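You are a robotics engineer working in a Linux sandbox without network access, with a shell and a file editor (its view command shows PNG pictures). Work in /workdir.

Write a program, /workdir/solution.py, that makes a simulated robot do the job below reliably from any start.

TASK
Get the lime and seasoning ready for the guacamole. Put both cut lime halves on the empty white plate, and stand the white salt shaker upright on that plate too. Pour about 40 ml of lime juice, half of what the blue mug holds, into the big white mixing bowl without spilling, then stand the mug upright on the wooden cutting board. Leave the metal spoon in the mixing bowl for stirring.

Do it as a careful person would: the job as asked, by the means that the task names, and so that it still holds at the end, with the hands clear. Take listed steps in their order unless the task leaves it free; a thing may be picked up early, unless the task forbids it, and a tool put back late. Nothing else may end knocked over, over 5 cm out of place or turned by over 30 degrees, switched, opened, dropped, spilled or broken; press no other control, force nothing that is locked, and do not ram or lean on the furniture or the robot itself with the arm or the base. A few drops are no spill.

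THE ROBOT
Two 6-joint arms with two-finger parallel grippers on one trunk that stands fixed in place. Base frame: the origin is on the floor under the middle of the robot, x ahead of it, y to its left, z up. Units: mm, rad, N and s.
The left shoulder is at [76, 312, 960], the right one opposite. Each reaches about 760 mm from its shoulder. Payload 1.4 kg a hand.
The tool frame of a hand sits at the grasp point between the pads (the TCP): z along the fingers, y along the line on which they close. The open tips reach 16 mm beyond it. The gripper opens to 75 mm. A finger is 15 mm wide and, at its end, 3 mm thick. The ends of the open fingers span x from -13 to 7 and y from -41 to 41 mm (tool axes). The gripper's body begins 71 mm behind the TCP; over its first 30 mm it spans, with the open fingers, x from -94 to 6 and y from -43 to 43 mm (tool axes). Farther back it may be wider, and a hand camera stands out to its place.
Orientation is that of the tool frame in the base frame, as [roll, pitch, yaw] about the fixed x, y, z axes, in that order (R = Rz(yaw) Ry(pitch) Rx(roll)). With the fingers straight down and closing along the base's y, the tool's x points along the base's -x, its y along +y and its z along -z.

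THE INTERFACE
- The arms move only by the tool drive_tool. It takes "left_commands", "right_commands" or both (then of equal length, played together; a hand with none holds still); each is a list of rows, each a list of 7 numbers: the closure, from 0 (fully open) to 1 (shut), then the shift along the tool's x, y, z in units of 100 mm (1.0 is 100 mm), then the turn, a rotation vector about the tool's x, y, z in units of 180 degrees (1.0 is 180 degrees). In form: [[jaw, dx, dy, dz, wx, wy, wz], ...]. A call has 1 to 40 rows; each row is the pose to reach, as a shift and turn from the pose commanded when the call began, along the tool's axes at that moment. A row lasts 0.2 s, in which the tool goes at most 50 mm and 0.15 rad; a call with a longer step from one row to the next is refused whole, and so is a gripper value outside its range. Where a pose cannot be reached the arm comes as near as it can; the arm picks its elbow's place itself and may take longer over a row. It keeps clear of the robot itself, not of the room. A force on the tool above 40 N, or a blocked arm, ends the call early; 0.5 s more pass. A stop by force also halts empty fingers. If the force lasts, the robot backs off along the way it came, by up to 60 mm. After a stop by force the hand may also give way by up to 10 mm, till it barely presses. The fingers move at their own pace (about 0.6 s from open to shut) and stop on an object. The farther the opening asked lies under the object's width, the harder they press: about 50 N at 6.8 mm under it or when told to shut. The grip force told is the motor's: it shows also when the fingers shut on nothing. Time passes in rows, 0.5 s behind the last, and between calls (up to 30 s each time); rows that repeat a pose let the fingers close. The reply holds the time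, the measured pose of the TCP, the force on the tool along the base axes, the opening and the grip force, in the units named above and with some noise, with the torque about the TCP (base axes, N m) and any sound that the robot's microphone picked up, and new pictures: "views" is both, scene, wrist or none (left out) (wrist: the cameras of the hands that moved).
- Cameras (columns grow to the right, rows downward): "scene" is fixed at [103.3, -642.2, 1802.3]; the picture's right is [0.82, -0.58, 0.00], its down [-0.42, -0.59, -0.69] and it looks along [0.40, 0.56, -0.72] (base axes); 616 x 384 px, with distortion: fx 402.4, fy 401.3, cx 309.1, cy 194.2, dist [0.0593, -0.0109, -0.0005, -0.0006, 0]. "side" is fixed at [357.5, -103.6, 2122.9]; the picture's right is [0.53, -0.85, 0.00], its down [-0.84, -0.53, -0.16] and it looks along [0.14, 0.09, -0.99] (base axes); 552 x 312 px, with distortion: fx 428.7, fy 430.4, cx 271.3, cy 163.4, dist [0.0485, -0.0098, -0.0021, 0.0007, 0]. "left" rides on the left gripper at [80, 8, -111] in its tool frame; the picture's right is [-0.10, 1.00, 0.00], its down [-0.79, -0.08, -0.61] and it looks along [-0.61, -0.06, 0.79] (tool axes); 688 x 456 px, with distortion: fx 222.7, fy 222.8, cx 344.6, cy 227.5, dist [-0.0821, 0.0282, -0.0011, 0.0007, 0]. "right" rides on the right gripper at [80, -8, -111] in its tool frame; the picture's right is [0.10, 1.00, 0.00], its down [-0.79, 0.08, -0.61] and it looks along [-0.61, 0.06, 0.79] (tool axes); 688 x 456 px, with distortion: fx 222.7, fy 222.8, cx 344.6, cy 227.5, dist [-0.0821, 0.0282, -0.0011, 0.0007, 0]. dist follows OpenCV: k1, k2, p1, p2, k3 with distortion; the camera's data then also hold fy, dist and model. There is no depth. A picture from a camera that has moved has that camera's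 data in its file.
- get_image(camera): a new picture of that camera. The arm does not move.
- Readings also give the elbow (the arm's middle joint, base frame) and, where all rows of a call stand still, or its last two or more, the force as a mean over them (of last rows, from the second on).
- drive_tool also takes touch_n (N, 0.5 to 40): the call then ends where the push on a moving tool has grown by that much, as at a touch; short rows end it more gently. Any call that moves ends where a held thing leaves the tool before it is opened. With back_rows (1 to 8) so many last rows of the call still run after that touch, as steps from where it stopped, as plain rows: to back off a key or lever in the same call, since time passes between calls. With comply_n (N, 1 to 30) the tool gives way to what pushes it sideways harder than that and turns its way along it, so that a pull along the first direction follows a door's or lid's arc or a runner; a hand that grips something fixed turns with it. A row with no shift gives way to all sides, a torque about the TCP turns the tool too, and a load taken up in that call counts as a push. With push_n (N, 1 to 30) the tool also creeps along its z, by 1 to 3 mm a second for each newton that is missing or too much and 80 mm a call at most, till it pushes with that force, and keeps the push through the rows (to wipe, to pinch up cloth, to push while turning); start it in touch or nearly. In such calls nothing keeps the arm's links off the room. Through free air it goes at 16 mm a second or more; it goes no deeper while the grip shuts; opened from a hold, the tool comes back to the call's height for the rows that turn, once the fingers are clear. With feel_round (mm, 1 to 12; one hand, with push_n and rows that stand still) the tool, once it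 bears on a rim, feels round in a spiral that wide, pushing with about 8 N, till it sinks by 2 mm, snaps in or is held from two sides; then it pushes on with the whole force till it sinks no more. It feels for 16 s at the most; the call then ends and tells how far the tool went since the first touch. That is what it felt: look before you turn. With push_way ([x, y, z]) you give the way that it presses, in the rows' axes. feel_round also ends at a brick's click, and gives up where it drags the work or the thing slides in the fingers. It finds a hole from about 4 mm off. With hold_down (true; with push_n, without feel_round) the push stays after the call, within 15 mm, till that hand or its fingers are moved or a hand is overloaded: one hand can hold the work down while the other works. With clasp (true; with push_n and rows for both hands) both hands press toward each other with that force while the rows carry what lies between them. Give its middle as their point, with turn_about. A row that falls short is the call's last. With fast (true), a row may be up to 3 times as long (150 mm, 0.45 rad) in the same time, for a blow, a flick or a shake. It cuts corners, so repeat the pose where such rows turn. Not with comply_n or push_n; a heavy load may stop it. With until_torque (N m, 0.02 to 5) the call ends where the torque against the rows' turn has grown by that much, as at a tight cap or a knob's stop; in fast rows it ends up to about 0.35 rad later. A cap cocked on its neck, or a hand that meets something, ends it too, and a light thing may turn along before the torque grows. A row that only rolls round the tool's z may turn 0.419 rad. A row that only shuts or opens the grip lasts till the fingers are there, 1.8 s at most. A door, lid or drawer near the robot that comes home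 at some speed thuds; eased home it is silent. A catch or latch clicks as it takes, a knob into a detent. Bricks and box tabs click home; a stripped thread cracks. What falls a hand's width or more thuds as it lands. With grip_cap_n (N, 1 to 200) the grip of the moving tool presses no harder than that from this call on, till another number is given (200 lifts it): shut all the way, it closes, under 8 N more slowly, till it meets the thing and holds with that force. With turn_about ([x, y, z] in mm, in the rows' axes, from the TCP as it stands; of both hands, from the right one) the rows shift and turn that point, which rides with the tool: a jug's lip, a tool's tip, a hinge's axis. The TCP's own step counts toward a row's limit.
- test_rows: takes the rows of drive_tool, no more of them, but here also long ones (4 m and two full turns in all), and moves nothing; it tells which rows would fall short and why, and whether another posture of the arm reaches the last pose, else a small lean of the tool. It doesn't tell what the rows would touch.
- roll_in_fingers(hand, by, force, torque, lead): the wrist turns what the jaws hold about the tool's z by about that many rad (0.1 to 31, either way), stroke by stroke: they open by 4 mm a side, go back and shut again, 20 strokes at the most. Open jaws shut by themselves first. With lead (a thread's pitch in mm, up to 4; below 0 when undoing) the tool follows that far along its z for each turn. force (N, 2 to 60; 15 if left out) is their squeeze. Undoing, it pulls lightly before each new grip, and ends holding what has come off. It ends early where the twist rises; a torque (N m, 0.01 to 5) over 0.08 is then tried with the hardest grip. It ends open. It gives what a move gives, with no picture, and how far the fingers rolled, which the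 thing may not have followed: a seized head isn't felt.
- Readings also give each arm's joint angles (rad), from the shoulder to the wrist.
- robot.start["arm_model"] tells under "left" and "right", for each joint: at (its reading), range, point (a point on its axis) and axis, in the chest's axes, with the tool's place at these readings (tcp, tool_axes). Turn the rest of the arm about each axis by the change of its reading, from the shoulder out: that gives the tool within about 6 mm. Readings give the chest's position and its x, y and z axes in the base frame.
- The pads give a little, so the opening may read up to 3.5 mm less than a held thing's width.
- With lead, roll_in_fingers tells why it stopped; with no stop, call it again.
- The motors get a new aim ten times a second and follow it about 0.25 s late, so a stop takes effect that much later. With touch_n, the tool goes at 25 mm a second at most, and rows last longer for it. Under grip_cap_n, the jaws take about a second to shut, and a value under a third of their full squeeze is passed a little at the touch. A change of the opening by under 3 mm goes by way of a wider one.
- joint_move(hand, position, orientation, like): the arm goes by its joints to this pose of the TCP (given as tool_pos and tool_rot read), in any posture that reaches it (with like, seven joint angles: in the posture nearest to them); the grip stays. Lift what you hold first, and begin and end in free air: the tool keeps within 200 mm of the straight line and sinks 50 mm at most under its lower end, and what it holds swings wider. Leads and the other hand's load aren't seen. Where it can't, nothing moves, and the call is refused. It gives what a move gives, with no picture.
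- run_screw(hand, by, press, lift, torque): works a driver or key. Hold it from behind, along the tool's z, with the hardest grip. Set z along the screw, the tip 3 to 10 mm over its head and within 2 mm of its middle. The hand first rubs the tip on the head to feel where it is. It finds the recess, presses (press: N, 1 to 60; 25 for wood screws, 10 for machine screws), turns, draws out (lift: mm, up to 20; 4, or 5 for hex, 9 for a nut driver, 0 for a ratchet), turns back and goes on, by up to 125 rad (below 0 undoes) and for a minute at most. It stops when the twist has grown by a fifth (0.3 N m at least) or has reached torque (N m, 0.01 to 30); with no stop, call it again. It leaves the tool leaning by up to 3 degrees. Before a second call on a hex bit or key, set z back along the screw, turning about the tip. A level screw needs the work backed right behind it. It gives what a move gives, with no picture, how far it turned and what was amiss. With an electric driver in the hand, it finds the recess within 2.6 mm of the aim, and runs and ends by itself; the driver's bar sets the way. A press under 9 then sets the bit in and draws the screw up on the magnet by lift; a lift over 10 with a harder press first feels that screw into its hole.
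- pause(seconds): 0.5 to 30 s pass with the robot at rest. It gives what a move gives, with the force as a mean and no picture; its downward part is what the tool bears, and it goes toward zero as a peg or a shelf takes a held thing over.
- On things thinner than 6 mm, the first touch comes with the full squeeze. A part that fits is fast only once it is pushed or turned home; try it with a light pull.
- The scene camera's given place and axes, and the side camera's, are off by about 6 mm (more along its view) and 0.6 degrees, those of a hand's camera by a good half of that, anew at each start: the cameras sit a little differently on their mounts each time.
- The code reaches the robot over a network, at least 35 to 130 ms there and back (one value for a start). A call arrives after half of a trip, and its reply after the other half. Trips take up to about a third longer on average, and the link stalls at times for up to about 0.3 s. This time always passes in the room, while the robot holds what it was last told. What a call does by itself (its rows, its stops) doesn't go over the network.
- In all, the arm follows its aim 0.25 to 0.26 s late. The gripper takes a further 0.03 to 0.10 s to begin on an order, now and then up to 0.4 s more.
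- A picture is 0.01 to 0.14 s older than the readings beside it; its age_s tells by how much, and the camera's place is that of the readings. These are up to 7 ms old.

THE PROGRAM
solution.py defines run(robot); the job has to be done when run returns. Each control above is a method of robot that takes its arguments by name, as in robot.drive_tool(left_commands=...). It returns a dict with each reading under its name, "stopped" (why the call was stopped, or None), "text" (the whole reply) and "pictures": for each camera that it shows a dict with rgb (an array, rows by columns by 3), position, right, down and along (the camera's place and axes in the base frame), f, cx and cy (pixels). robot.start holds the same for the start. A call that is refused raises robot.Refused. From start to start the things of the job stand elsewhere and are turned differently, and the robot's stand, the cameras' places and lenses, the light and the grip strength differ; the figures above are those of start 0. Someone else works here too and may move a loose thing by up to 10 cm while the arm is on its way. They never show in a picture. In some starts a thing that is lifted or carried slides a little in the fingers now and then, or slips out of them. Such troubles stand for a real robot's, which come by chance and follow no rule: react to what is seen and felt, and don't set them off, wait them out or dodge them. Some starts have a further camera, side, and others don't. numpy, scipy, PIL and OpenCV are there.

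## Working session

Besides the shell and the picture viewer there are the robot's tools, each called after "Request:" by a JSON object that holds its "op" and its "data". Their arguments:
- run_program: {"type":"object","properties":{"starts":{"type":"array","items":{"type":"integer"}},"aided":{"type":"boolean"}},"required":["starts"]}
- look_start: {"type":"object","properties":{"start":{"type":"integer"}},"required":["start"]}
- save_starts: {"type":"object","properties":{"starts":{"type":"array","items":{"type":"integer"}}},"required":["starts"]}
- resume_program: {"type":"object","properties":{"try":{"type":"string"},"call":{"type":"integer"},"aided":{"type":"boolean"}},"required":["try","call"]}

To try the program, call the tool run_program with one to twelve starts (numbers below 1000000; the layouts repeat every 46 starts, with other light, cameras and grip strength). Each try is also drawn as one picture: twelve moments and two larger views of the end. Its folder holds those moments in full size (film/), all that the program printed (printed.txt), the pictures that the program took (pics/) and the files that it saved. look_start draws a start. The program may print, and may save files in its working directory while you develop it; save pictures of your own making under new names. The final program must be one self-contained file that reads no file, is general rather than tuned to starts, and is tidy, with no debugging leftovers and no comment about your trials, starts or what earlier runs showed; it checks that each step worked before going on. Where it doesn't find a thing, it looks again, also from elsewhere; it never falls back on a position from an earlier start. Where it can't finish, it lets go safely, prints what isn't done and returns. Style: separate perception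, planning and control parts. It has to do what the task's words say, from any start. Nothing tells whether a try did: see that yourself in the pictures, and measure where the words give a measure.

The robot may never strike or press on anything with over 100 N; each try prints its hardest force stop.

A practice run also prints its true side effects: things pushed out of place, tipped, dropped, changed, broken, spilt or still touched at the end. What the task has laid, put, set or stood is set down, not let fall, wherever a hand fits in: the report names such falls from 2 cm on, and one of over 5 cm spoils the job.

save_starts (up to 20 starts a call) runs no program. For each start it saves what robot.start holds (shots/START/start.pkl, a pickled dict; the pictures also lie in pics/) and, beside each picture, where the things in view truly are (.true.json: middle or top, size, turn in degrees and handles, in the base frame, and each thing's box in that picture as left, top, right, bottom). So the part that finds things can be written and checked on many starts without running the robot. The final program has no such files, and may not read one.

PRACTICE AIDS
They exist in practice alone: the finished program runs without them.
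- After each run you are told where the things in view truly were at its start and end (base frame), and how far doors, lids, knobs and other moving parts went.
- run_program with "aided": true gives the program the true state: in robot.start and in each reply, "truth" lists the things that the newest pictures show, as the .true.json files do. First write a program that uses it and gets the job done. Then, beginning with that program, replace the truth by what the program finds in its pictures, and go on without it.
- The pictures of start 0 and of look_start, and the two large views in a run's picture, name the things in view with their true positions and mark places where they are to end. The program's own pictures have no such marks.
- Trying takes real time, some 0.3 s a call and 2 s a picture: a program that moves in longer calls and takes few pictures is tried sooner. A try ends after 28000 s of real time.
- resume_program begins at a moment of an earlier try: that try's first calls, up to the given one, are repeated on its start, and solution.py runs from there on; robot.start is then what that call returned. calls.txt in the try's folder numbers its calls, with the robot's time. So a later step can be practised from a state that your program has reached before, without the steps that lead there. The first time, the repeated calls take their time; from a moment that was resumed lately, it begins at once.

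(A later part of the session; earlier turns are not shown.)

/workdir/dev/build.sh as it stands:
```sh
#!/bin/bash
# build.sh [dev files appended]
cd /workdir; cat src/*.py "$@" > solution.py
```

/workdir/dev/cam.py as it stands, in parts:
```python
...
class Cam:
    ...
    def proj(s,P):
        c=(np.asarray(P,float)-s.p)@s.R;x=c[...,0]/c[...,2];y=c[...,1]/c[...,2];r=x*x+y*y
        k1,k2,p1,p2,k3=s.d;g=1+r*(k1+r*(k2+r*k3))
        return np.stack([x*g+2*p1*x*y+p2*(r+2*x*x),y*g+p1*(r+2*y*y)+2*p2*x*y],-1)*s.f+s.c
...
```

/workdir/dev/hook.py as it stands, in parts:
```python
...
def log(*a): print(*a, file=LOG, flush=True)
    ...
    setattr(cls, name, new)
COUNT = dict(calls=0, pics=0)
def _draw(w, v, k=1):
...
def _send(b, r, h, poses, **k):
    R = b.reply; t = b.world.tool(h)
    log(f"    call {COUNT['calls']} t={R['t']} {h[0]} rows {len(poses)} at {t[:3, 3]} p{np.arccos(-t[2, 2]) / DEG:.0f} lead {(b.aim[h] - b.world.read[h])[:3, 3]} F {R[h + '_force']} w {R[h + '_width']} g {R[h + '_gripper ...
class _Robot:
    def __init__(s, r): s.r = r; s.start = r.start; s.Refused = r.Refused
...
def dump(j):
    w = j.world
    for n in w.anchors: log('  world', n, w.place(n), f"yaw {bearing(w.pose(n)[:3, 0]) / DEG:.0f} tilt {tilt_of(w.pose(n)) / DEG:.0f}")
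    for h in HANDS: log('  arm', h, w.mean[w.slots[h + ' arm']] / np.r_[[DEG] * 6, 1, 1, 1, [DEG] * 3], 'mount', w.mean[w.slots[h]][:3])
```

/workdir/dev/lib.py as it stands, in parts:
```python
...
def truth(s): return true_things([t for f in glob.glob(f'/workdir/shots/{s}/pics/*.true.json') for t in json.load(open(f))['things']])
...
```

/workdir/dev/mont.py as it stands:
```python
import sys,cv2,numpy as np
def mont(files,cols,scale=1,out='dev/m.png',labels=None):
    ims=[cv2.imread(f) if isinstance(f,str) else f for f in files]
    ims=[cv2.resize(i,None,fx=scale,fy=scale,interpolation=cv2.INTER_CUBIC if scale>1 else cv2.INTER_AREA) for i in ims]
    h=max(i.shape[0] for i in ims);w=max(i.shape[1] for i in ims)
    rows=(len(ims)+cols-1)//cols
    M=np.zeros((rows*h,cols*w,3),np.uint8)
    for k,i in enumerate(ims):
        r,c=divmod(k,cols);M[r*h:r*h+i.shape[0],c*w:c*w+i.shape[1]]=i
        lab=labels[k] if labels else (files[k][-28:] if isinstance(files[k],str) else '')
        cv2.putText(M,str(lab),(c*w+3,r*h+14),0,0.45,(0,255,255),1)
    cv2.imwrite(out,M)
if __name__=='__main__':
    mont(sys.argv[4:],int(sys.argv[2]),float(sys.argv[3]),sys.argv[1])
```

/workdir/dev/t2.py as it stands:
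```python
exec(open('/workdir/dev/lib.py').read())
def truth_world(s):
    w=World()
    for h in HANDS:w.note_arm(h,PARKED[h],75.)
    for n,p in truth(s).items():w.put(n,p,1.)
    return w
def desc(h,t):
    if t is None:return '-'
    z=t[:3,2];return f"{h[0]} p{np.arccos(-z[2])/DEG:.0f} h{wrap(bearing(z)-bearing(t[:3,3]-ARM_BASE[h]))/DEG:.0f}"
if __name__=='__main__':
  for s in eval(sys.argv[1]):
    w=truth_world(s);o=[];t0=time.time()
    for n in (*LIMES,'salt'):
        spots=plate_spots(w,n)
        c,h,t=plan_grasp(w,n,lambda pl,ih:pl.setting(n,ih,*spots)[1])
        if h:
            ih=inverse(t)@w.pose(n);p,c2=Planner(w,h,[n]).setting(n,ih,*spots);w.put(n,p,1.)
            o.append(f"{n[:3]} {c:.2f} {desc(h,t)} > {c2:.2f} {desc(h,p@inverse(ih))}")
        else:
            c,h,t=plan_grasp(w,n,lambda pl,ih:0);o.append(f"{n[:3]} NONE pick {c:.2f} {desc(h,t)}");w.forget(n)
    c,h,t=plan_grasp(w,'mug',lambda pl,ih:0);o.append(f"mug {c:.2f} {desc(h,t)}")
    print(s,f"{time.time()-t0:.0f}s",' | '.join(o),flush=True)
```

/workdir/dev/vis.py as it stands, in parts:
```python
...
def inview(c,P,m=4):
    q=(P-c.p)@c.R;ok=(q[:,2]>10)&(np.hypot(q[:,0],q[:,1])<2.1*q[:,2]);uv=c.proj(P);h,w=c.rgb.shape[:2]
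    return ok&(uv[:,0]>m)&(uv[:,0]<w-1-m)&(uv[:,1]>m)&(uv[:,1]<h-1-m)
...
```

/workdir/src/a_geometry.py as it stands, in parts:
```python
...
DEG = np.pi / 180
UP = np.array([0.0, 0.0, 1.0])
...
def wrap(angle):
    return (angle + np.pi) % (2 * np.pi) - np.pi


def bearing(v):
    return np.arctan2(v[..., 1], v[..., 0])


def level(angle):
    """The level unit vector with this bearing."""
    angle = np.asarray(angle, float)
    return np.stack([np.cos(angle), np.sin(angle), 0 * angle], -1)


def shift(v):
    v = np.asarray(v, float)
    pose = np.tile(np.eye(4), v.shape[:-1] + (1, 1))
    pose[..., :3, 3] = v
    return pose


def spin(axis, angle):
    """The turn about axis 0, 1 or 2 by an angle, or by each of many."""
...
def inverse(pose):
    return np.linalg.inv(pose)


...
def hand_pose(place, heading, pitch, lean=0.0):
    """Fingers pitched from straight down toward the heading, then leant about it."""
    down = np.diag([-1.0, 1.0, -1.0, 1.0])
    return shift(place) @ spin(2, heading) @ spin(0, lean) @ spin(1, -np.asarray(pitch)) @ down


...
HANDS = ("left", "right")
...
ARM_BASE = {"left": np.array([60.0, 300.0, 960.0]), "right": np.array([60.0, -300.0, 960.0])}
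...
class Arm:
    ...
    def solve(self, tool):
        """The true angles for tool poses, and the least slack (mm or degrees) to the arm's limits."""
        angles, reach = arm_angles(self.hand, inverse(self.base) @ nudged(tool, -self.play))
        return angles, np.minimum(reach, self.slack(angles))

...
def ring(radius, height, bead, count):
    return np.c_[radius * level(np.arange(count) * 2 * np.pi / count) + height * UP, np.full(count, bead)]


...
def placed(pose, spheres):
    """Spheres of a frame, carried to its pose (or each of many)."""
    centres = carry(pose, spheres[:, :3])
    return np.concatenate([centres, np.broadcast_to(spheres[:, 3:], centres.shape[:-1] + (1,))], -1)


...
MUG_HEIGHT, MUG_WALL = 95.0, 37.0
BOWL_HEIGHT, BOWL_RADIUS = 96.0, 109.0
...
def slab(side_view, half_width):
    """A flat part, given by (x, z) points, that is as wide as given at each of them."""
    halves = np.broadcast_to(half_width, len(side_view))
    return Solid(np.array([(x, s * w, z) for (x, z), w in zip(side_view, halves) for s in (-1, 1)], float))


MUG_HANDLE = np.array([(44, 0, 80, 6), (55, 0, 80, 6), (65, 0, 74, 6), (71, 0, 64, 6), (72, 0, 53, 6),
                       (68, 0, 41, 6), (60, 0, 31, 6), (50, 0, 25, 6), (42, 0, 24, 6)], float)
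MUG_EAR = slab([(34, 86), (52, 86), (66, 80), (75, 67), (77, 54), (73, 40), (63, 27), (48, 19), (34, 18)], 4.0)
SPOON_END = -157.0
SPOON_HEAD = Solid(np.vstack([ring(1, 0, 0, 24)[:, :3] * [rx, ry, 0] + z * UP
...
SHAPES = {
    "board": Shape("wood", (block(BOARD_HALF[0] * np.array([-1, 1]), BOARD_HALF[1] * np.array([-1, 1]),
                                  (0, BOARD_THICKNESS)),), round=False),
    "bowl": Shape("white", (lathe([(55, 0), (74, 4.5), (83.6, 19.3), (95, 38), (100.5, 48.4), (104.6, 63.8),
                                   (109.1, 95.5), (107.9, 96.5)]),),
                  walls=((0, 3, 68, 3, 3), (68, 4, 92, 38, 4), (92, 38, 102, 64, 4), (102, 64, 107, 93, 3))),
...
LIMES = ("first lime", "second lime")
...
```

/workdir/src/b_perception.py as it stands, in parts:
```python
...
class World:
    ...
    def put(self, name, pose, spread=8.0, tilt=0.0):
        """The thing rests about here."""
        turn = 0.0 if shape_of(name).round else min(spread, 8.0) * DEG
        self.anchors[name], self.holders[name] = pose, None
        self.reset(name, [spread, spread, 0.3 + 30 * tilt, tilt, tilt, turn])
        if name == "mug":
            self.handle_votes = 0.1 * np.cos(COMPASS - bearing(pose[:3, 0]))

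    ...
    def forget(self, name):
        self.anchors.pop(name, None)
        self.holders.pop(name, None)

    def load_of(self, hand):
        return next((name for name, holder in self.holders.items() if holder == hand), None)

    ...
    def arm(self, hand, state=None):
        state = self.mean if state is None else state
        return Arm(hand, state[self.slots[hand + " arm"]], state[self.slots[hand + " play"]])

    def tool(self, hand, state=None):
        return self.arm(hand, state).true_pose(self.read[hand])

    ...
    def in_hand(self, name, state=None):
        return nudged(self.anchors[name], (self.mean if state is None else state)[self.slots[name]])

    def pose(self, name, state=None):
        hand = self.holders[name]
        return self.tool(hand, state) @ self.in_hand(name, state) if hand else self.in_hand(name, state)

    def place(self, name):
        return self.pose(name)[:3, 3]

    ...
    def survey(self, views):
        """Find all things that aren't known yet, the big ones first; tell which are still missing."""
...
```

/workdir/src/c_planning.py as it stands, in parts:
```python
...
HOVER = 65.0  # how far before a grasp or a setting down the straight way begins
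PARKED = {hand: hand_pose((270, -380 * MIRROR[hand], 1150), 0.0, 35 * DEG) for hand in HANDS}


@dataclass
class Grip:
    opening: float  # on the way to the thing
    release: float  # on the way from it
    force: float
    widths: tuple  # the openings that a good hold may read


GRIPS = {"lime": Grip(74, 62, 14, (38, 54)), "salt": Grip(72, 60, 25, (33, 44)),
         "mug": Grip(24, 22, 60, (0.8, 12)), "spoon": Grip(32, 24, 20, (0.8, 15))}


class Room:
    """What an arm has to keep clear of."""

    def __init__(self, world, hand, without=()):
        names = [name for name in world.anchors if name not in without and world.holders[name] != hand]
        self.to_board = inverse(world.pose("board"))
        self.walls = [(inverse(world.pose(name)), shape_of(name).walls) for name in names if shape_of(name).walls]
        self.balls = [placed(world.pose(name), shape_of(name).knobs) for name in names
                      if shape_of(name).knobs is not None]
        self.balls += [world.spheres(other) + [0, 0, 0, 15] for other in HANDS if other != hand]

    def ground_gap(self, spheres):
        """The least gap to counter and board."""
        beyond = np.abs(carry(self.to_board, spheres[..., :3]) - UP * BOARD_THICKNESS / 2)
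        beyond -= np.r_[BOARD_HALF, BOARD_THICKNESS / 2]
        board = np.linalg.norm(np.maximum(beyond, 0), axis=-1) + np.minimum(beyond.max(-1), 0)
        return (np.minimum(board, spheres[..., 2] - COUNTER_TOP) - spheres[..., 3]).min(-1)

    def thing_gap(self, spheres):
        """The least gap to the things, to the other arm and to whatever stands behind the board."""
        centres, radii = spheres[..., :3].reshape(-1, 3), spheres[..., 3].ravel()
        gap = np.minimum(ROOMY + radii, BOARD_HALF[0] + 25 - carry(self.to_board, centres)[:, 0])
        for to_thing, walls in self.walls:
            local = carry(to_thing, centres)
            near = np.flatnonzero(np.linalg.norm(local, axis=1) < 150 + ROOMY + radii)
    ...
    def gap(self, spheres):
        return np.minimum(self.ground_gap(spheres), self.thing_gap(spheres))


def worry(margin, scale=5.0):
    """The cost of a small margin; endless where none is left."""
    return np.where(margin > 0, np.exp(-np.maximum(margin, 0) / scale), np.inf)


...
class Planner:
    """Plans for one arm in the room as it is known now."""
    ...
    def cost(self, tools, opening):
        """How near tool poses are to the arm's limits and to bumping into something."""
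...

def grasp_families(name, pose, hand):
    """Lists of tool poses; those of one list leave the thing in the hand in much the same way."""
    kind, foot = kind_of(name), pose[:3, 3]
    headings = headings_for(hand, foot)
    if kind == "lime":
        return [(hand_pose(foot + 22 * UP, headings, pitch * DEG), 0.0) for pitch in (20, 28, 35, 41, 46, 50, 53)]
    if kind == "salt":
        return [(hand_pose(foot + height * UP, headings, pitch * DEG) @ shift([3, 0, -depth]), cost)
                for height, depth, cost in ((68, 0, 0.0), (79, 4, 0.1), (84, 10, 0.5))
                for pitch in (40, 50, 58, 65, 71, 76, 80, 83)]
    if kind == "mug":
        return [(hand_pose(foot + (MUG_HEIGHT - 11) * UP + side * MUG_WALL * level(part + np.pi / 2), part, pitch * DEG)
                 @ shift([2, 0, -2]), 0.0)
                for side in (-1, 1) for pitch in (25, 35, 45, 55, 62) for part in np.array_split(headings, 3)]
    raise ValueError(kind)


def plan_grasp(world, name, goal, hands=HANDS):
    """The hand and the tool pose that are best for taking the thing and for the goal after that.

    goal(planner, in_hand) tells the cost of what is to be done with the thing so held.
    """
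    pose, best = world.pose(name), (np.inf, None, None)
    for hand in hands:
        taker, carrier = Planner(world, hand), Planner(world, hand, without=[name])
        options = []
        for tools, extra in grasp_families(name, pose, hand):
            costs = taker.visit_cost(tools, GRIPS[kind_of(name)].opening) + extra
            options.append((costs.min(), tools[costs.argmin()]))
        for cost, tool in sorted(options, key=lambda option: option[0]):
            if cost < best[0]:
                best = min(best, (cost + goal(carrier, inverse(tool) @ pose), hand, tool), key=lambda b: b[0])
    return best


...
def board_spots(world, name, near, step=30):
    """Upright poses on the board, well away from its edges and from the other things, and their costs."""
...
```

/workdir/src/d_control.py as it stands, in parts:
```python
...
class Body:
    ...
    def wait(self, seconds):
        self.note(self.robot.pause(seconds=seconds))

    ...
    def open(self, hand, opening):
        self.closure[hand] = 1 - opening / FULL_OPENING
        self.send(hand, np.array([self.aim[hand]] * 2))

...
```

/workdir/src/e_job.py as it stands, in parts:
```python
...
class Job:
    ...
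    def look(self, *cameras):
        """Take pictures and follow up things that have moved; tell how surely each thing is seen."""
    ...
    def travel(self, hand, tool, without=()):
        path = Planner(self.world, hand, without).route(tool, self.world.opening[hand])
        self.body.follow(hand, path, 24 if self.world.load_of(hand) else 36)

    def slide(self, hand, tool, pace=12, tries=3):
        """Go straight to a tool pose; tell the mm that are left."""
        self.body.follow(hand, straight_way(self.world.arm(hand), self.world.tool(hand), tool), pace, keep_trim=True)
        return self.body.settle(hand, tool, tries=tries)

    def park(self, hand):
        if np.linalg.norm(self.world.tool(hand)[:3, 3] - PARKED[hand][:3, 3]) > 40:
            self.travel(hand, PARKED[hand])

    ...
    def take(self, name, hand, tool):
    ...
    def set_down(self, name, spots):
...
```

```bash
cd /workdir; cat >> src/c_planning.py <<'E'


def pouring_poses(in_hand, lips, ways, tilts):
    """Poses of the mug, tilted toward these ways about its lip, which lies opposite the fingers."""
    lip_side = bearing(inverse(in_hand)[:3, 3]) + np.pi
    return shift(lips) @ spin(2, ways) @ spin(1, tilts) @ shift([-MUG_WALL, 0, -MUG_HEIGHT]) @ spin(2, -lip_side)


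def plan_pour(planner, in_hand):
    """Where the mug's lip is to be over the bowl, the way in which it is to tilt, and the cost."""
    rim = planner.world.place("bowl") + BOWL_HEIGHT * UP
    offsets = np.vstack([[0, 0, 0], ring(25, 0, 0, 6)[:, :3], ring(50, 0, 0, 12)[:, :3]])
    options = np.array([np.r_[offset + height * UP, way * DEG] for offset in offsets
                        for height in (15, 35, 50, 65) for way in range(0, 360, 12)])
    landing = np.linalg.norm(options[:, :2] + 12 * level(options[:, 3])[:, :2], axis=1)
    costs = (landing / 60) ** 4 + options[:, 2] / 150
    for tilt in POUR_TILTS:
        able = np.flatnonzero(np.isfinite(costs))
        poses = pouring_poses(in_hand, rim + options[able, :3] + lip_rise(tilt), options[able, 3], tilt)
        costs[able] += planner.cost(poses @ inverse(in_hand), 5) / 2
        poses, able = poses[np.isfinite(costs[able])], able[np.isfinite(costs[able])]
        if not len(able):
            break
        costs[able] += worry(planner.room.gap(placed(poses, SHAPES["mug"].spheres)), 8.0)
    best = options[costs.argmin()]
    return rim + best[:3], best[3], costs.min()


def lip_rise(tilt):
    """How much higher the lip is held while the mug's foot still hangs low."""
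    return UP * max(0.0, 60 * (np.cos(tilt) - np.cos(66 * DEG)))
E
sed -i 's/^PARKED = /POUR_TILTS = np.array([82, 66, 48]) * DEG\nPARKED = /' src/c_planning.py
python3 - <<'E'
s=open('/workdir/dev/hook.py').read()
s=s.replace("    R = b.reply; t = b.world.tool(h)\n","    R = b.reply; t = b.world.tool(h)\n    pickle.dump((COUNT['calls'], h, poses, b.world.read[h], R[h + '_joint angles'], b.world.load_of(h), R[h + '_force']), JL); JL.flush()\n")
s=s.replace("COUNT = dict","JL = open('joints.pkl', 'wb')\nCOUNT = dict")
open('/workdir/dev/hook.py','w').write(s)
E
cat > dev/t3.py <<'E'
exec(open('/workdir/dev/t2.py').read().split("if __name__")[0])
for s in eval(sys.argv[1]):
    w=truth_world(s);t0=time.time()
    for n in (*LIMES,'salt'):w.forget(n)
    c,h,t=plan_grasp(w,'mug',lambda pl,ih:plan_pour(pl,ih)[2])
    if not h:print(s,'NONE');continue
    ih=inverse(t)@w.pose('mug');lip,way,c2=plan_pour(Planner(w,h,['mug']),ih);tp=pouring_poses(ih,lip,way,76*DEG)@inverse(ih)
    print(s,f"{time.time()-t0:.0f}s {c:.2f} {desc(h,t)} side {np.sign(ih[1,3])} > {c2:.2f} {desc(h,tp)} lip {lip-w.place('bowl')-96*UP} way {way/DEG:.0f} dist {np.linalg.norm((w.place('bowl')-ARM_BASE[h])[:2]):.0f} q {w.arm(h).solve(tp)[0]/DEG}",flush=True)
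E
export OMP_NUM_THREADS=1 OPENBLAS_NUM_THREADS=1; (python3 dev/t3.py "range(0,16,2)" > /tmp/a.txt &  python3 dev/t3.py "[1,3,11,15,18,33,38]" > /tmp/b.txt; wait); sort -n /tmp/a.txt /tmp/b.txt
```

```text
0 NONE
1 NONE
2 NONE
3 NONE
4 NONE
6 NONE
8 NONE
10 NONE
11 NONE
12 NONE
14 NONE
15 5s 1.02 l p45 h-23 side 1.0 > 0.50 l p77 h-8 lip [-12.5  21.7  15. ] way 120 dist 603 q [-2.2 25.3 83.8 -5.8 74.6 79.4]
18 5s 0.99 l p45 h1 side -1.0 > 0.50 l p77 h10 lip [-12.5 -21.7  15. ] way 240 dist 601 q [  4.7  25.6  83.4  -5.4 107.9 -78.8]
33 NONE
38 NONE
```

```bash
cd /workdir/dev; cat > mh.py <<'E'
from vis import *
from mont import mont
res,_=pickle.load(open('s4.pkl','rb'));out=pickle.load(open('s3.pkl','rb'))
ims=[];V=[];V2=[]
for s in (0,9,15,36):
  t=truth(s)['mug'][0];Rs=Rz(t['yaw']*D);c0=np.r_[t['centre'][:2],935]-19*Rs[:,0];L=pickle.load(open(f'../runs/005_start{s}/log.pkl','rb'))
  for h in BASE:
    pics=[r for tag,r,cmd in L if h in r.get('pictures',{})];Z=[z for z in res if z[0]==s and z[1]==h]
    for r,z,o in zip(pics,Z,out[s,h]):
        c=Cam(r['pictures'][h]);mp=o[4].T@(o[8]-o[3]);mR=o[4].T@o[9];c.p=z[3]+z[4]@mp;c.R=z[4]@mR
        E=c0+np.array([[80,0,20],[80,0,90],[40,0,90]])@Rs.T;e=Rs.T@(c.p-c0)-[60,0,50];d=np.linalg.norm(e)
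        if inview(c,E).all() and (c.proj(E)[:,1].max()<230 or np.abs(c.proj(E)[:,0]-344).min()>170):V.append((d/abs(e[1]/d)**2,s,c,c0,Rs,0));V2.append((d*(1+6*abs(e[1]/d))+500*(e[0]<-10),s,c,c0,Rs,1))
V.sort(key=lambda v:v[0]);V2.sort(key=lambda v:v[0])
for d,s,c,c0,Rs,k in V[:4]+V2[:4]:
    X,Z=np.meshgrid(np.arange(20,95,.25),np.arange(105,-5,-.25));P=np.stack([X,X*0,Z],-1) if k==0 else np.stack([np.minimum(72,X*0+72),X-57.5,Z],-1)
    uv=c.proj(c0+P@Rs.T).astype(np.float32)
    im=cv2.remap(c.bgr,uv[...,0],uv[...,1],cv2.INTER_CUBIC)
    for x in range(20,95,10):
        for z in range(0,101,10):cv2.circle(im,(int((x-20)*4),int((105-z)*4)),1,(0,255,255),-1)
    ims.append((im,f"{s} eye {(Rs.T@(c.p-c0)).round()}"))
mont([i[0] for i in ims],4,1,'m.png',[i[1] for i in ims])
E
rm -f m.png; python3 mh.py
```

```text
(no output)
```

View /workdir/dev/m.png

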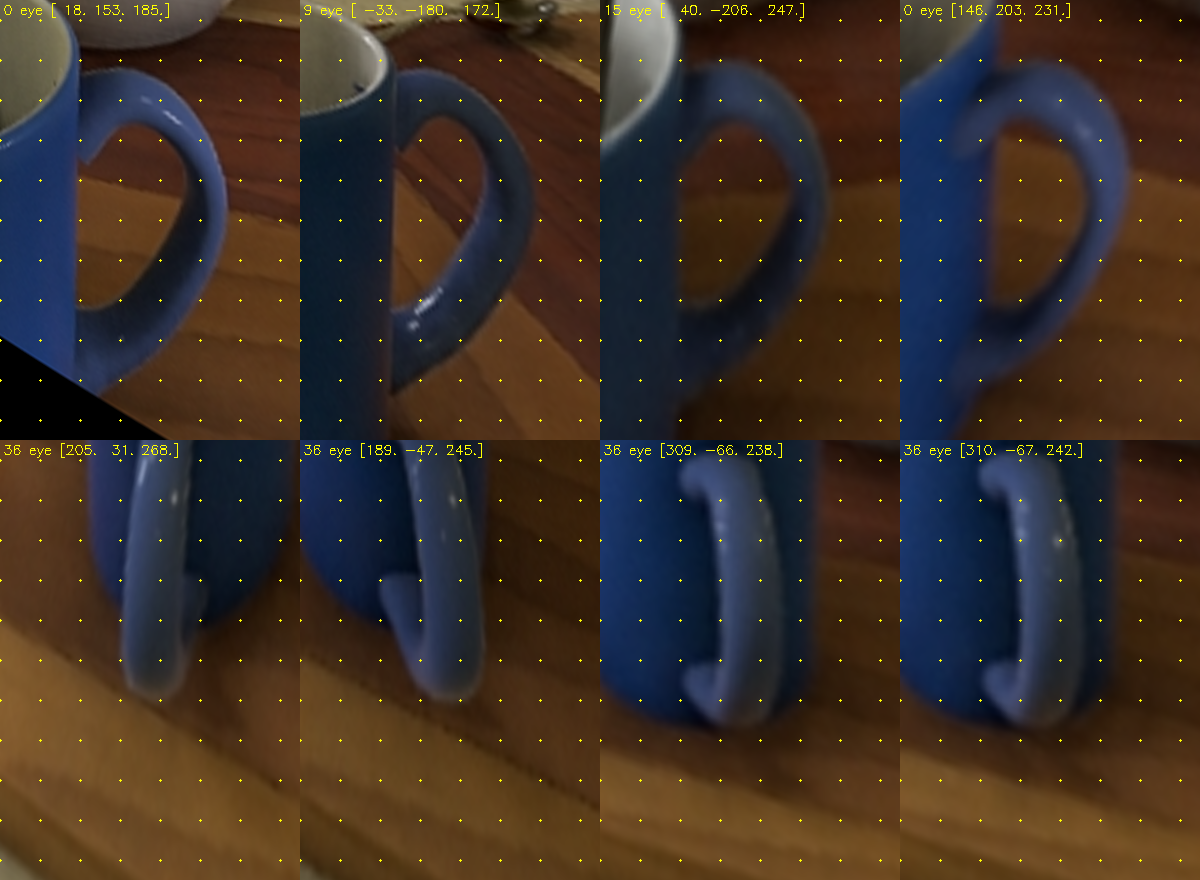

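```bash
cd /workdir; python3 - <<'E'
s=open('/workdir/src/a_geometry.py').read()
a=s.index('MUG_HANDLE = ');b=s.index('SPOON_END')
s=s[:a]+'''HANDLE_LINE = [(42, 78), (52, 82), (63, 78), (70, 68), (72.5, 55), (70, 43), (62, 31), (52, 22), (42, 18)]
HANDLE_RIDGE = [(34, 80), (44, 84), (53, 86), (64, 82), (72, 73), (77, 58), (75, 44), (67, 30), (55, 19), (34, 12)]
MUG_HANDLE = np.array([(x, 0, z, 6.5) for x, z in HANDLE_LINE])
MUG_EAR = slab(HANDLE_LINE + HANDLE_RIDGE, [7] * len(HANDLE_LINE) + [2] * len(HANDLE_RIDGE))
'''+s[b:]
open('/workdir/src/a_geometry.py','w').write(s)
s=open('/workdir/src/c_planning.py').read()
s=s.replace('''    if kind == "mug":
        return [(hand_pose(foot + (MUG''','''    if kind == "mug" and by_handle:
        return [(pose @ hand_pose([[61, 0, 55]], np.pi, pitch * DEG), 0.0) for pitch in (40, 48, 55, 62, 68, 74)]
    if kind == "mug":
        return [(hand_pose(foot + (MUG''')
s=s.replace("def grasp_families(name, pose, hand):","def grasp_families(name, pose, hand, by_handle):")
s=s.replace("def plan_grasp(world, name, goal, hands=HANDS):","def plan_grasp(world, name, goal, hands=HANDS, by_handle=True):")
s=s.replace("grasp_families(name, pose, hand):","grasp_families(name, pose, hand, by_handle):")
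s=s.replace('"mug": Grip(24, 22, 60, (0.8, 12))','"mug": Grip(40, 36, 60, (0.8, 22))')
a=s.index('def pouring_poses')
s=s[:a]+'''@dataclass
class Pour:
    """Ways of tilting the mug sideways about its lip; each field may hold many."""
    lip: np.ndarray  # where the lip is
    way: np.ndarray  # the bearing toward which the mug tilts
    side: np.ndarray  # 1 or -1: the lip is a quarter turn left or right of the handle

    def __getitem__(self, index):
        return Pour(self.lip[index], self.way[index], self.side[index])

    def pose(self, tilt):
        """The mug's pose at a tilt; the lip is held higher while the foot still hangs low."""
        rise = max(0.0, 60 * (np.cos(tilt) - np.cos(66 * DEG)))
        return (shift(self.lip + rise * UP) @ spin(2, self.way) @ spin(1, tilt)
                @ shift([-MUG_WALL, 0, -MUG_HEIGHT]) @ spin(2, -self.side * np.pi / 2))


def plan_pour(planner, in_hand):
    """The best way to pour with the mug so held, and its cost."""
    rim = planner.world.place("bowl") + BOWL_HEIGHT * UP
    offsets = np.vstack([[0, 0, 0], ring(25, 0, 0, 6)[:, :3], ring(50, 0, 0, 12)[:, :3]])
    radial = bearing(rim - ARM_BASE[planner.hand])
    options = np.array([np.r_[offset + height * UP, radial - side * way * DEG, side] for offset in offsets
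                        for height in (15, 35, 50, 65) for way in range(70, 170, 10) for side in (-1, 1)])
    pours = Pour(rim + options[:, :3], options[:, 3], options[:, 4])
    landing = np.linalg.norm(options[:, :2] + 12 * level(pours.way)[:, :2], axis=1)
    costs = (landing / 60) ** 4 + options[:, 2] / 150
    for tilt in POUR_TILTS:
        able = np.flatnonzero(np.isfinite(costs))
        if len(able):
            costs[able] += planner.cost(pours[able].pose(tilt) @ inverse(in_hand), 14) / 2
            able = able[np.isfinite(costs[able])]
        if len(able):
            costs[able] += worry(planner.room.gap(placed(pours[able].pose(tilt), SHAPES["mug"].spheres)), 8.0)
    return pours[costs.argmin()], costs.min()
'''
open('/workdir/src/c_planning.py','w').write(s)
E
cat > dev/t3.py <<'E'
exec(open('/workdir/dev/t2.py').read().split("if __name__")[0])
for s in eval(sys.argv[1]):
    w=truth_world(s);t0=time.time()
    for n in (*LIMES,'salt'):w.forget(n)
    H=min(HANDS,key=lambda h:np.linalg.norm(w.place('bowl')-ARM_BASE[h]));off=wrap(bearing(w.pose('mug')[:3,0])-bearing(ARM_BASE[H]-w.place('mug')))/DEG
    c,h,t=plan_grasp(w,'mug',lambda pl,ih:plan_pour(pl,ih)[1]);tag='direct'
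    if not h:
        w.put('mug',w.pose('mug')@spin(2,-off*DEG));c,h,t=plan_grasp(w,'mug',lambda pl,ih:plan_pour(pl,ih)[1]);tag='TURNED'
    if not h:print(s,'NONE');continue
    ih=inverse(t)@w.pose('mug');P,c2=plan_pour(Planner(w,h,['mug']),ih);tp=P.pose(76*DEG)@inverse(ih)
    print(s,f"{tag} {H[0]} {off:.0f} {time.time()-t0:.0f}s {c:.2f} {desc(h,t)} > {c2:.2f} {desc(h,tp)} lip {(P.lip-w.place('bowl')-96*UP).round()} way {P.way/DEG:.0f} dist {np.linalg.norm((w.place('bowl')-ARM_BASE[h])[:2]):.0f}",flush=True)
E
export OMP_NUM_THREADS=1 OPENBLAS_NUM_THREADS=1; (python3 dev/t3.py "range(0,46,2)" > /tmp/a.txt &  python3 dev/t3.py "range(1,46,2)" > /tmp/b.txt; wait); sort -n /tmp/a.txt /tmp/b.txt
```

```text
0 TURNED r -138 3s 0.58 r p62 h-0 > 0.51 r p83 h-14 lip [-12.  22.  35.] way 124 dist 712
1 TURNED l -143 3s 0.57 l p62 h0 > 0.50 l p83 h4 lip [-12. -22.  35.] way -128 dist 683
2 direct r -130 1s 0.97 l p62 h-65 > 0.52 l p83 h14 lip [-12. -22.  35.] way -125 dist 720
3 direct r -105 2s 0.72 l p55 h-40 > 0.56 l p82 h1 lip [-12.  22.  35.] way 95 dist 720
4 TURNED l 113 3s 0.57 l p62 h-0 > 0.49 l p83 h4 lip [-12. -22.  35.] way -115 dist 703
5 direct r -29 4s 0.66 r p62 h-33 > 0.51 r p83 h-14 lip [-12.  22.  35.] way 124 dist 712
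6 direct r -70 2s 0.59 l p62 h-5 > 0.52 l p83 h14 lip [-12. -22.  35.] way -125 dist 720
7 TURNED r 65 2s 0.58 r p62 h0 > 0.51 r p83 h-14 lip [-12.  22.  35.] way 124 dist 712
8 direct r -34 4s 0.68 r p55 h-38 > 0.53 r p82 h-1 lip [-12. -22.  35.] way -96 dist 712
9 TURNED l -154 3s 0.58 l p62 h-0 > 0.50 l p83 h4 lip [-12. -22.  35.] way -132 dist 700
10 direct l 32 4s 0.66 l p55 h36 > 0.52 l p82 h11 lip [-12. -22.  35.] way -132 dist 700
11 TURNED l 137 1s 0.62 l p68 h0 > 0.52 l p85 h9 lip [-12. -22.  35.] way -120 dist 747
12 direct r -111 1s 0.75 l p55 h-47 > 0.56 l p82 h1 lip [-12.  22.  35.] way 95 dist 720
13 direct r -110 1s 0.77 l p55 h-51 > 0.56 l p82 h1 lip [-12.  22.  35.] way 95 dist 720
14 TURNED r -130 2s 0.58 r p62 h-0 > 0.51 r p83 h-14 lip [-12.  22.  35.] way 124 dist 712
15 direct l 87 0s 3.51 r p68 h32 > 2.05 r p85 h8 lip [-25. -43.  35.] way -58 dist 807
16 direct r 33 1s 0.68 r p55 h37 > 0.53 r p82 h-1 lip [-12. -22.  35.] way -96 dist 712
17 direct r 50 1s 0.76 r p55 h55 > 0.53 r p82 h-1 lip [-12. -22.  35.] way -96 dist 712
18 TURNED l -108 3s 0.56 l p48 h-0 > 0.50 l p81 h6 lip [-12. -22.  35.] way -116 dist 601
19 TURNED r 61 2s 0.58 r p62 h-0 > 0.51 r p83 h-14 lip [-12.  22.  35.] way 124 dist 712
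20 direct r -87 0s 1.98 l p62 h-30 > 1.78 l p83 h-4 lip [-25.  43.  15.] way 83 dist 787
21 direct r 44 1s 0.73 r p55 h49 > 0.53 r p82 h-1 lip [-12. -22.  35.] way -96 dist 712
22 direct l -50 3s 0.71 l p40 h-58 > 0.50 l p79 h4 lip [-12. -22.  35.] way -126 dist 601
23 direct l -42 3s 0.66 l p40 h-47 > 0.50 l p79 h-3 lip [-12.  22.  35.] way 115 dist 621
24 TURNED l -82 3s 0.57 l p55 h0 > 0.51 l p82 h10 lip [-12. -22.  35.] way -128 dist 683
25 TURNED r 149 2s 0.58 r p62 h0 > 0.51 r p83 h-14 lip [-12.  22.  35.] way 124 dist 712
26 direct l 61 1s 0.98 l p40 h70 > 0.51 l p79 h3 lip [-12. -22.  35.] way -111 dist 582
27 TURNED l 69 3s 0.56 l p48 h0 > 0.50 l p81 h-6 lip [-12.  22.  35.] way 119 dist 650
28 TURNED r 77 2s 0.58 r p62 h0 > 0.51 r p83 h-14 lip [-12.  22.  35.] way 124 dist 712
29 direct r 39 1s 0.70 r p55 h43 > 0.53 r p82 h-1 lip [-12. -22.  35.] way -96 dist 712
30 TURNED r 109 2s 0.58 r p62 h-0 > 0.51 r p83 h-14 lip [-12.  22.  35.] way 124 dist 712
31 direct r -123 1s 0.80 l p55 h-57 > 0.56 l p82 h1 lip [-12.  22.  35.] way 95 dist 720
32 direct l 98 0s 1.74 r p62 h43 > 1.49 r p83 h13 lip [-43. -25.  50.] way -74 dist 778
33 TURNED r 64 2s 0.58 r p62 h0 > 0.51 r p83 h-14 lip [-12.  22.  35.] way 124 dist 712
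34 direct l -36 2s 0.66 l p48 h-41 > 0.51 l p81 h-6 lip [-12.  22.  35.] way 102 dist 683
35 direct l 7 3s 0.56 l p48 h8 > 0.50 l p81 h-6 lip [-12.  22.  35.] way 119 dist 650
36 direct l 3 3s 0.56 l p48 h4 > 0.50 l p81 h6 lip [-12. -22.  35.] way -116 dist 601
37 direct l -6 3s 0.56 l p48 h-6 > 0.50 l p81 h4 lip [-12.  22.  35.] way 120 dist 659
38 direct r -16 3s 0.60 r p62 h-18 > 0.51 r p83 h-14 lip [-12.  22.  35.] way 124 dist 712
39 direct l 65 1s 0.68 r p68 h2 > 0.58 r p85 h3 lip [-25.   0.  35.] way 141 dist 758
40 direct l -60 1s 0.98 l p40 h-70 > 0.50 l p79 h-3 lip [-12.  22.  35.] way 119 dist 561
41 TURNED l 121 3s 0.57 l p55 h0 > 0.51 l p82 h10 lip [-12. -22.  35.] way -128 dist 683
42 TURNED r -173 3s 0.58 r p62 h0 > 0.51 r p83 h-14 lip [-12.  22.  35.] way 124 dist 712
43 direct l 83 0s 3.65 r p68 h30 > 2.05 r p85 h8 lip [-25. -43.  35.] way -58 dist 807
44 direct l 112 1s 0.85 r p62 h51 > 0.55 r p83 h3 lip [-12. -22.  35.] way -82 dist 734
45 direct l -13 2s 0.59 l p62 h-14 > 0.50 l p83 h4 lip [-12. -22.  35.] way -132 dist 700
```

```bash
cd /workdir; cat > dev/x2.py <<'E'


def run(robot):
    j = Job(_Robot(robot)); w = j.world
    try:
        j.rise(); log(j.survey()); dump(j)
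        c, h, t = plan_grasp(w, 'mug', lambda pl, ih: plan_pour(pl, ih)[1])
        home = w.pose('mug')
        j.take('mug', h, t)
        j.look('scene', 'side')
        P, c = plan_pour(Planner(w, h), w.in_hand('mug')); log(P, c)
        j.travel(h, P.pose(48 * DEG) @ inverse(w.in_hand('mug')))
        j.look(h, 'scene', 'side')
        for a in (55, 60, 63, 66, 69, 72, 75.7):
            log('TILT', a)
            j.slide(h, P.pose(a * DEG) @ inverse(w.in_hand('mug')), 6, tries=1)
            j.look(h, 'side'); j.body.wait(2); j.look(h, 'scene')
        j.slide(h, P.pose(48 * DEG) @ inverse(w.in_hand('mug')), 10, tries=0)
        j.look(h, 'scene', 'side')
        j.set_down('mug', lambda: board_spots(w, 'mug', home[:3, 3]))
        j.park(h); j.look('scene', 'side', h); dump(j)
    except Exception:
        log(traceback.format_exc()); print(traceback.format_exc())
E
dev/build.sh dev/hook.py dev/x2.py
```

```text
(no output)
```

Request:
{"op": "run_program", "data": {"starts": [38], "aided": true}}

```text
start 38: the program ran to its end; ended at 173 s after 109 calls; force stops 0; side effects: none; picture: runs/007_start38/film.png
truly, at the start (base frame, mm): lime half middle [618.0, -184.0, 948.0], turned -180.0 degrees; side plate top [670.0, -415.0, 921.0], turned -180.0 degrees; lime half middle [554.0, -178.0, 948.0], turned -140.0 degrees; salt shaker middle [782.0, -159.0, 980.0], turned 82.0 degrees; mug middle [512.0, 48.0, 982.0], turned -159.0 degrees; mixing bowl middle [710.0, -10.0, 983.0], turned 180.0 degrees; cutting board top [624.0, -40.0, 935.0], turned 180.0 degrees; spoon middle [583.0, 161.0, 944.0], turned 179.0 degrees; red onion middle [430.0, 600.0, 948.0], turned 180.0 degrees; dishwasher start button middle [412.0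, 10.0, 825.0], slid to -0.0 (shut 0.0, open 2.0); cilantro bunch middle [429.0, 747.0, 953.0], turned 180.0 degrees; side plate middle [670.0, -415.0, 925.0], turned -180.0 degrees; dishwasher power button middle [412.0, 70.0, 825.0], slid to -0.0 (shut 0.0, open 2.0); dishwasher door middle [443.0, -178.0, 524.0], turned to -0.0 degrees (shut 0.0, open 88.0); cutlery drawer middle [517.0, 565.0, 752.0], slid to 0.0 (shut 0.0, open 360.0); cutting board middle [624.0, -40.0, 925.0], turned -179.0 degrees
truly, at the end (base frame, mm): lime half middle [618.0, -184.0, 948.0], turned -180.0 degrees; side plate top [670.0, -415.0, 921.0], turned -180.0 degrees; lime half middle [554.0, -178.0, 948.0], turned -140.0 degrees; salt shaker middle [782.0, -159.0, 980.0], turned 82.0 degrees; mug middle [514.0, 44.0, 982.0], turned -143.0 degrees; mixing bowl middle [710.0, -10.0, 983.0], turned -180.0 degrees; cutting board top [624.0, -40.0, 935.0], turned -180.0 degrees; spoon middle [583.0, 161.0, 944.0], turned 179.0 degrees; red onion middle [430.0, 600.0, 948.0], turned 180.0 degrees
truly, parts that move: dishwasher start button slides from 0 (shut) to 2 (open) mm: -0 at the start, -0 to -0 on the way, -0 at the end; dishwasher power button slides from 0 (shut) to 2 (open) mm: -0 at the start, -0 to -0 on the way, -0 at the end; dishwasher door turns from 0 (shut) to 88 (open) degrees: -0 at the start, -0 to -0 on the way, -0 at the end; cutlery drawer slides from 0 (shut) to 360 (open) mm: 0 at the start, 0 to 0 on the way, 0 at the end; kettle switch turns from 0 (shut) to 14 (open) degrees: 0 at the start, 0 to 0 on the way, 0 at the end; tea box lid turns from 0 (shut) to 100 (open) degrees: -0 at the start, -0 to -0 on the way, -0 at the end
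```

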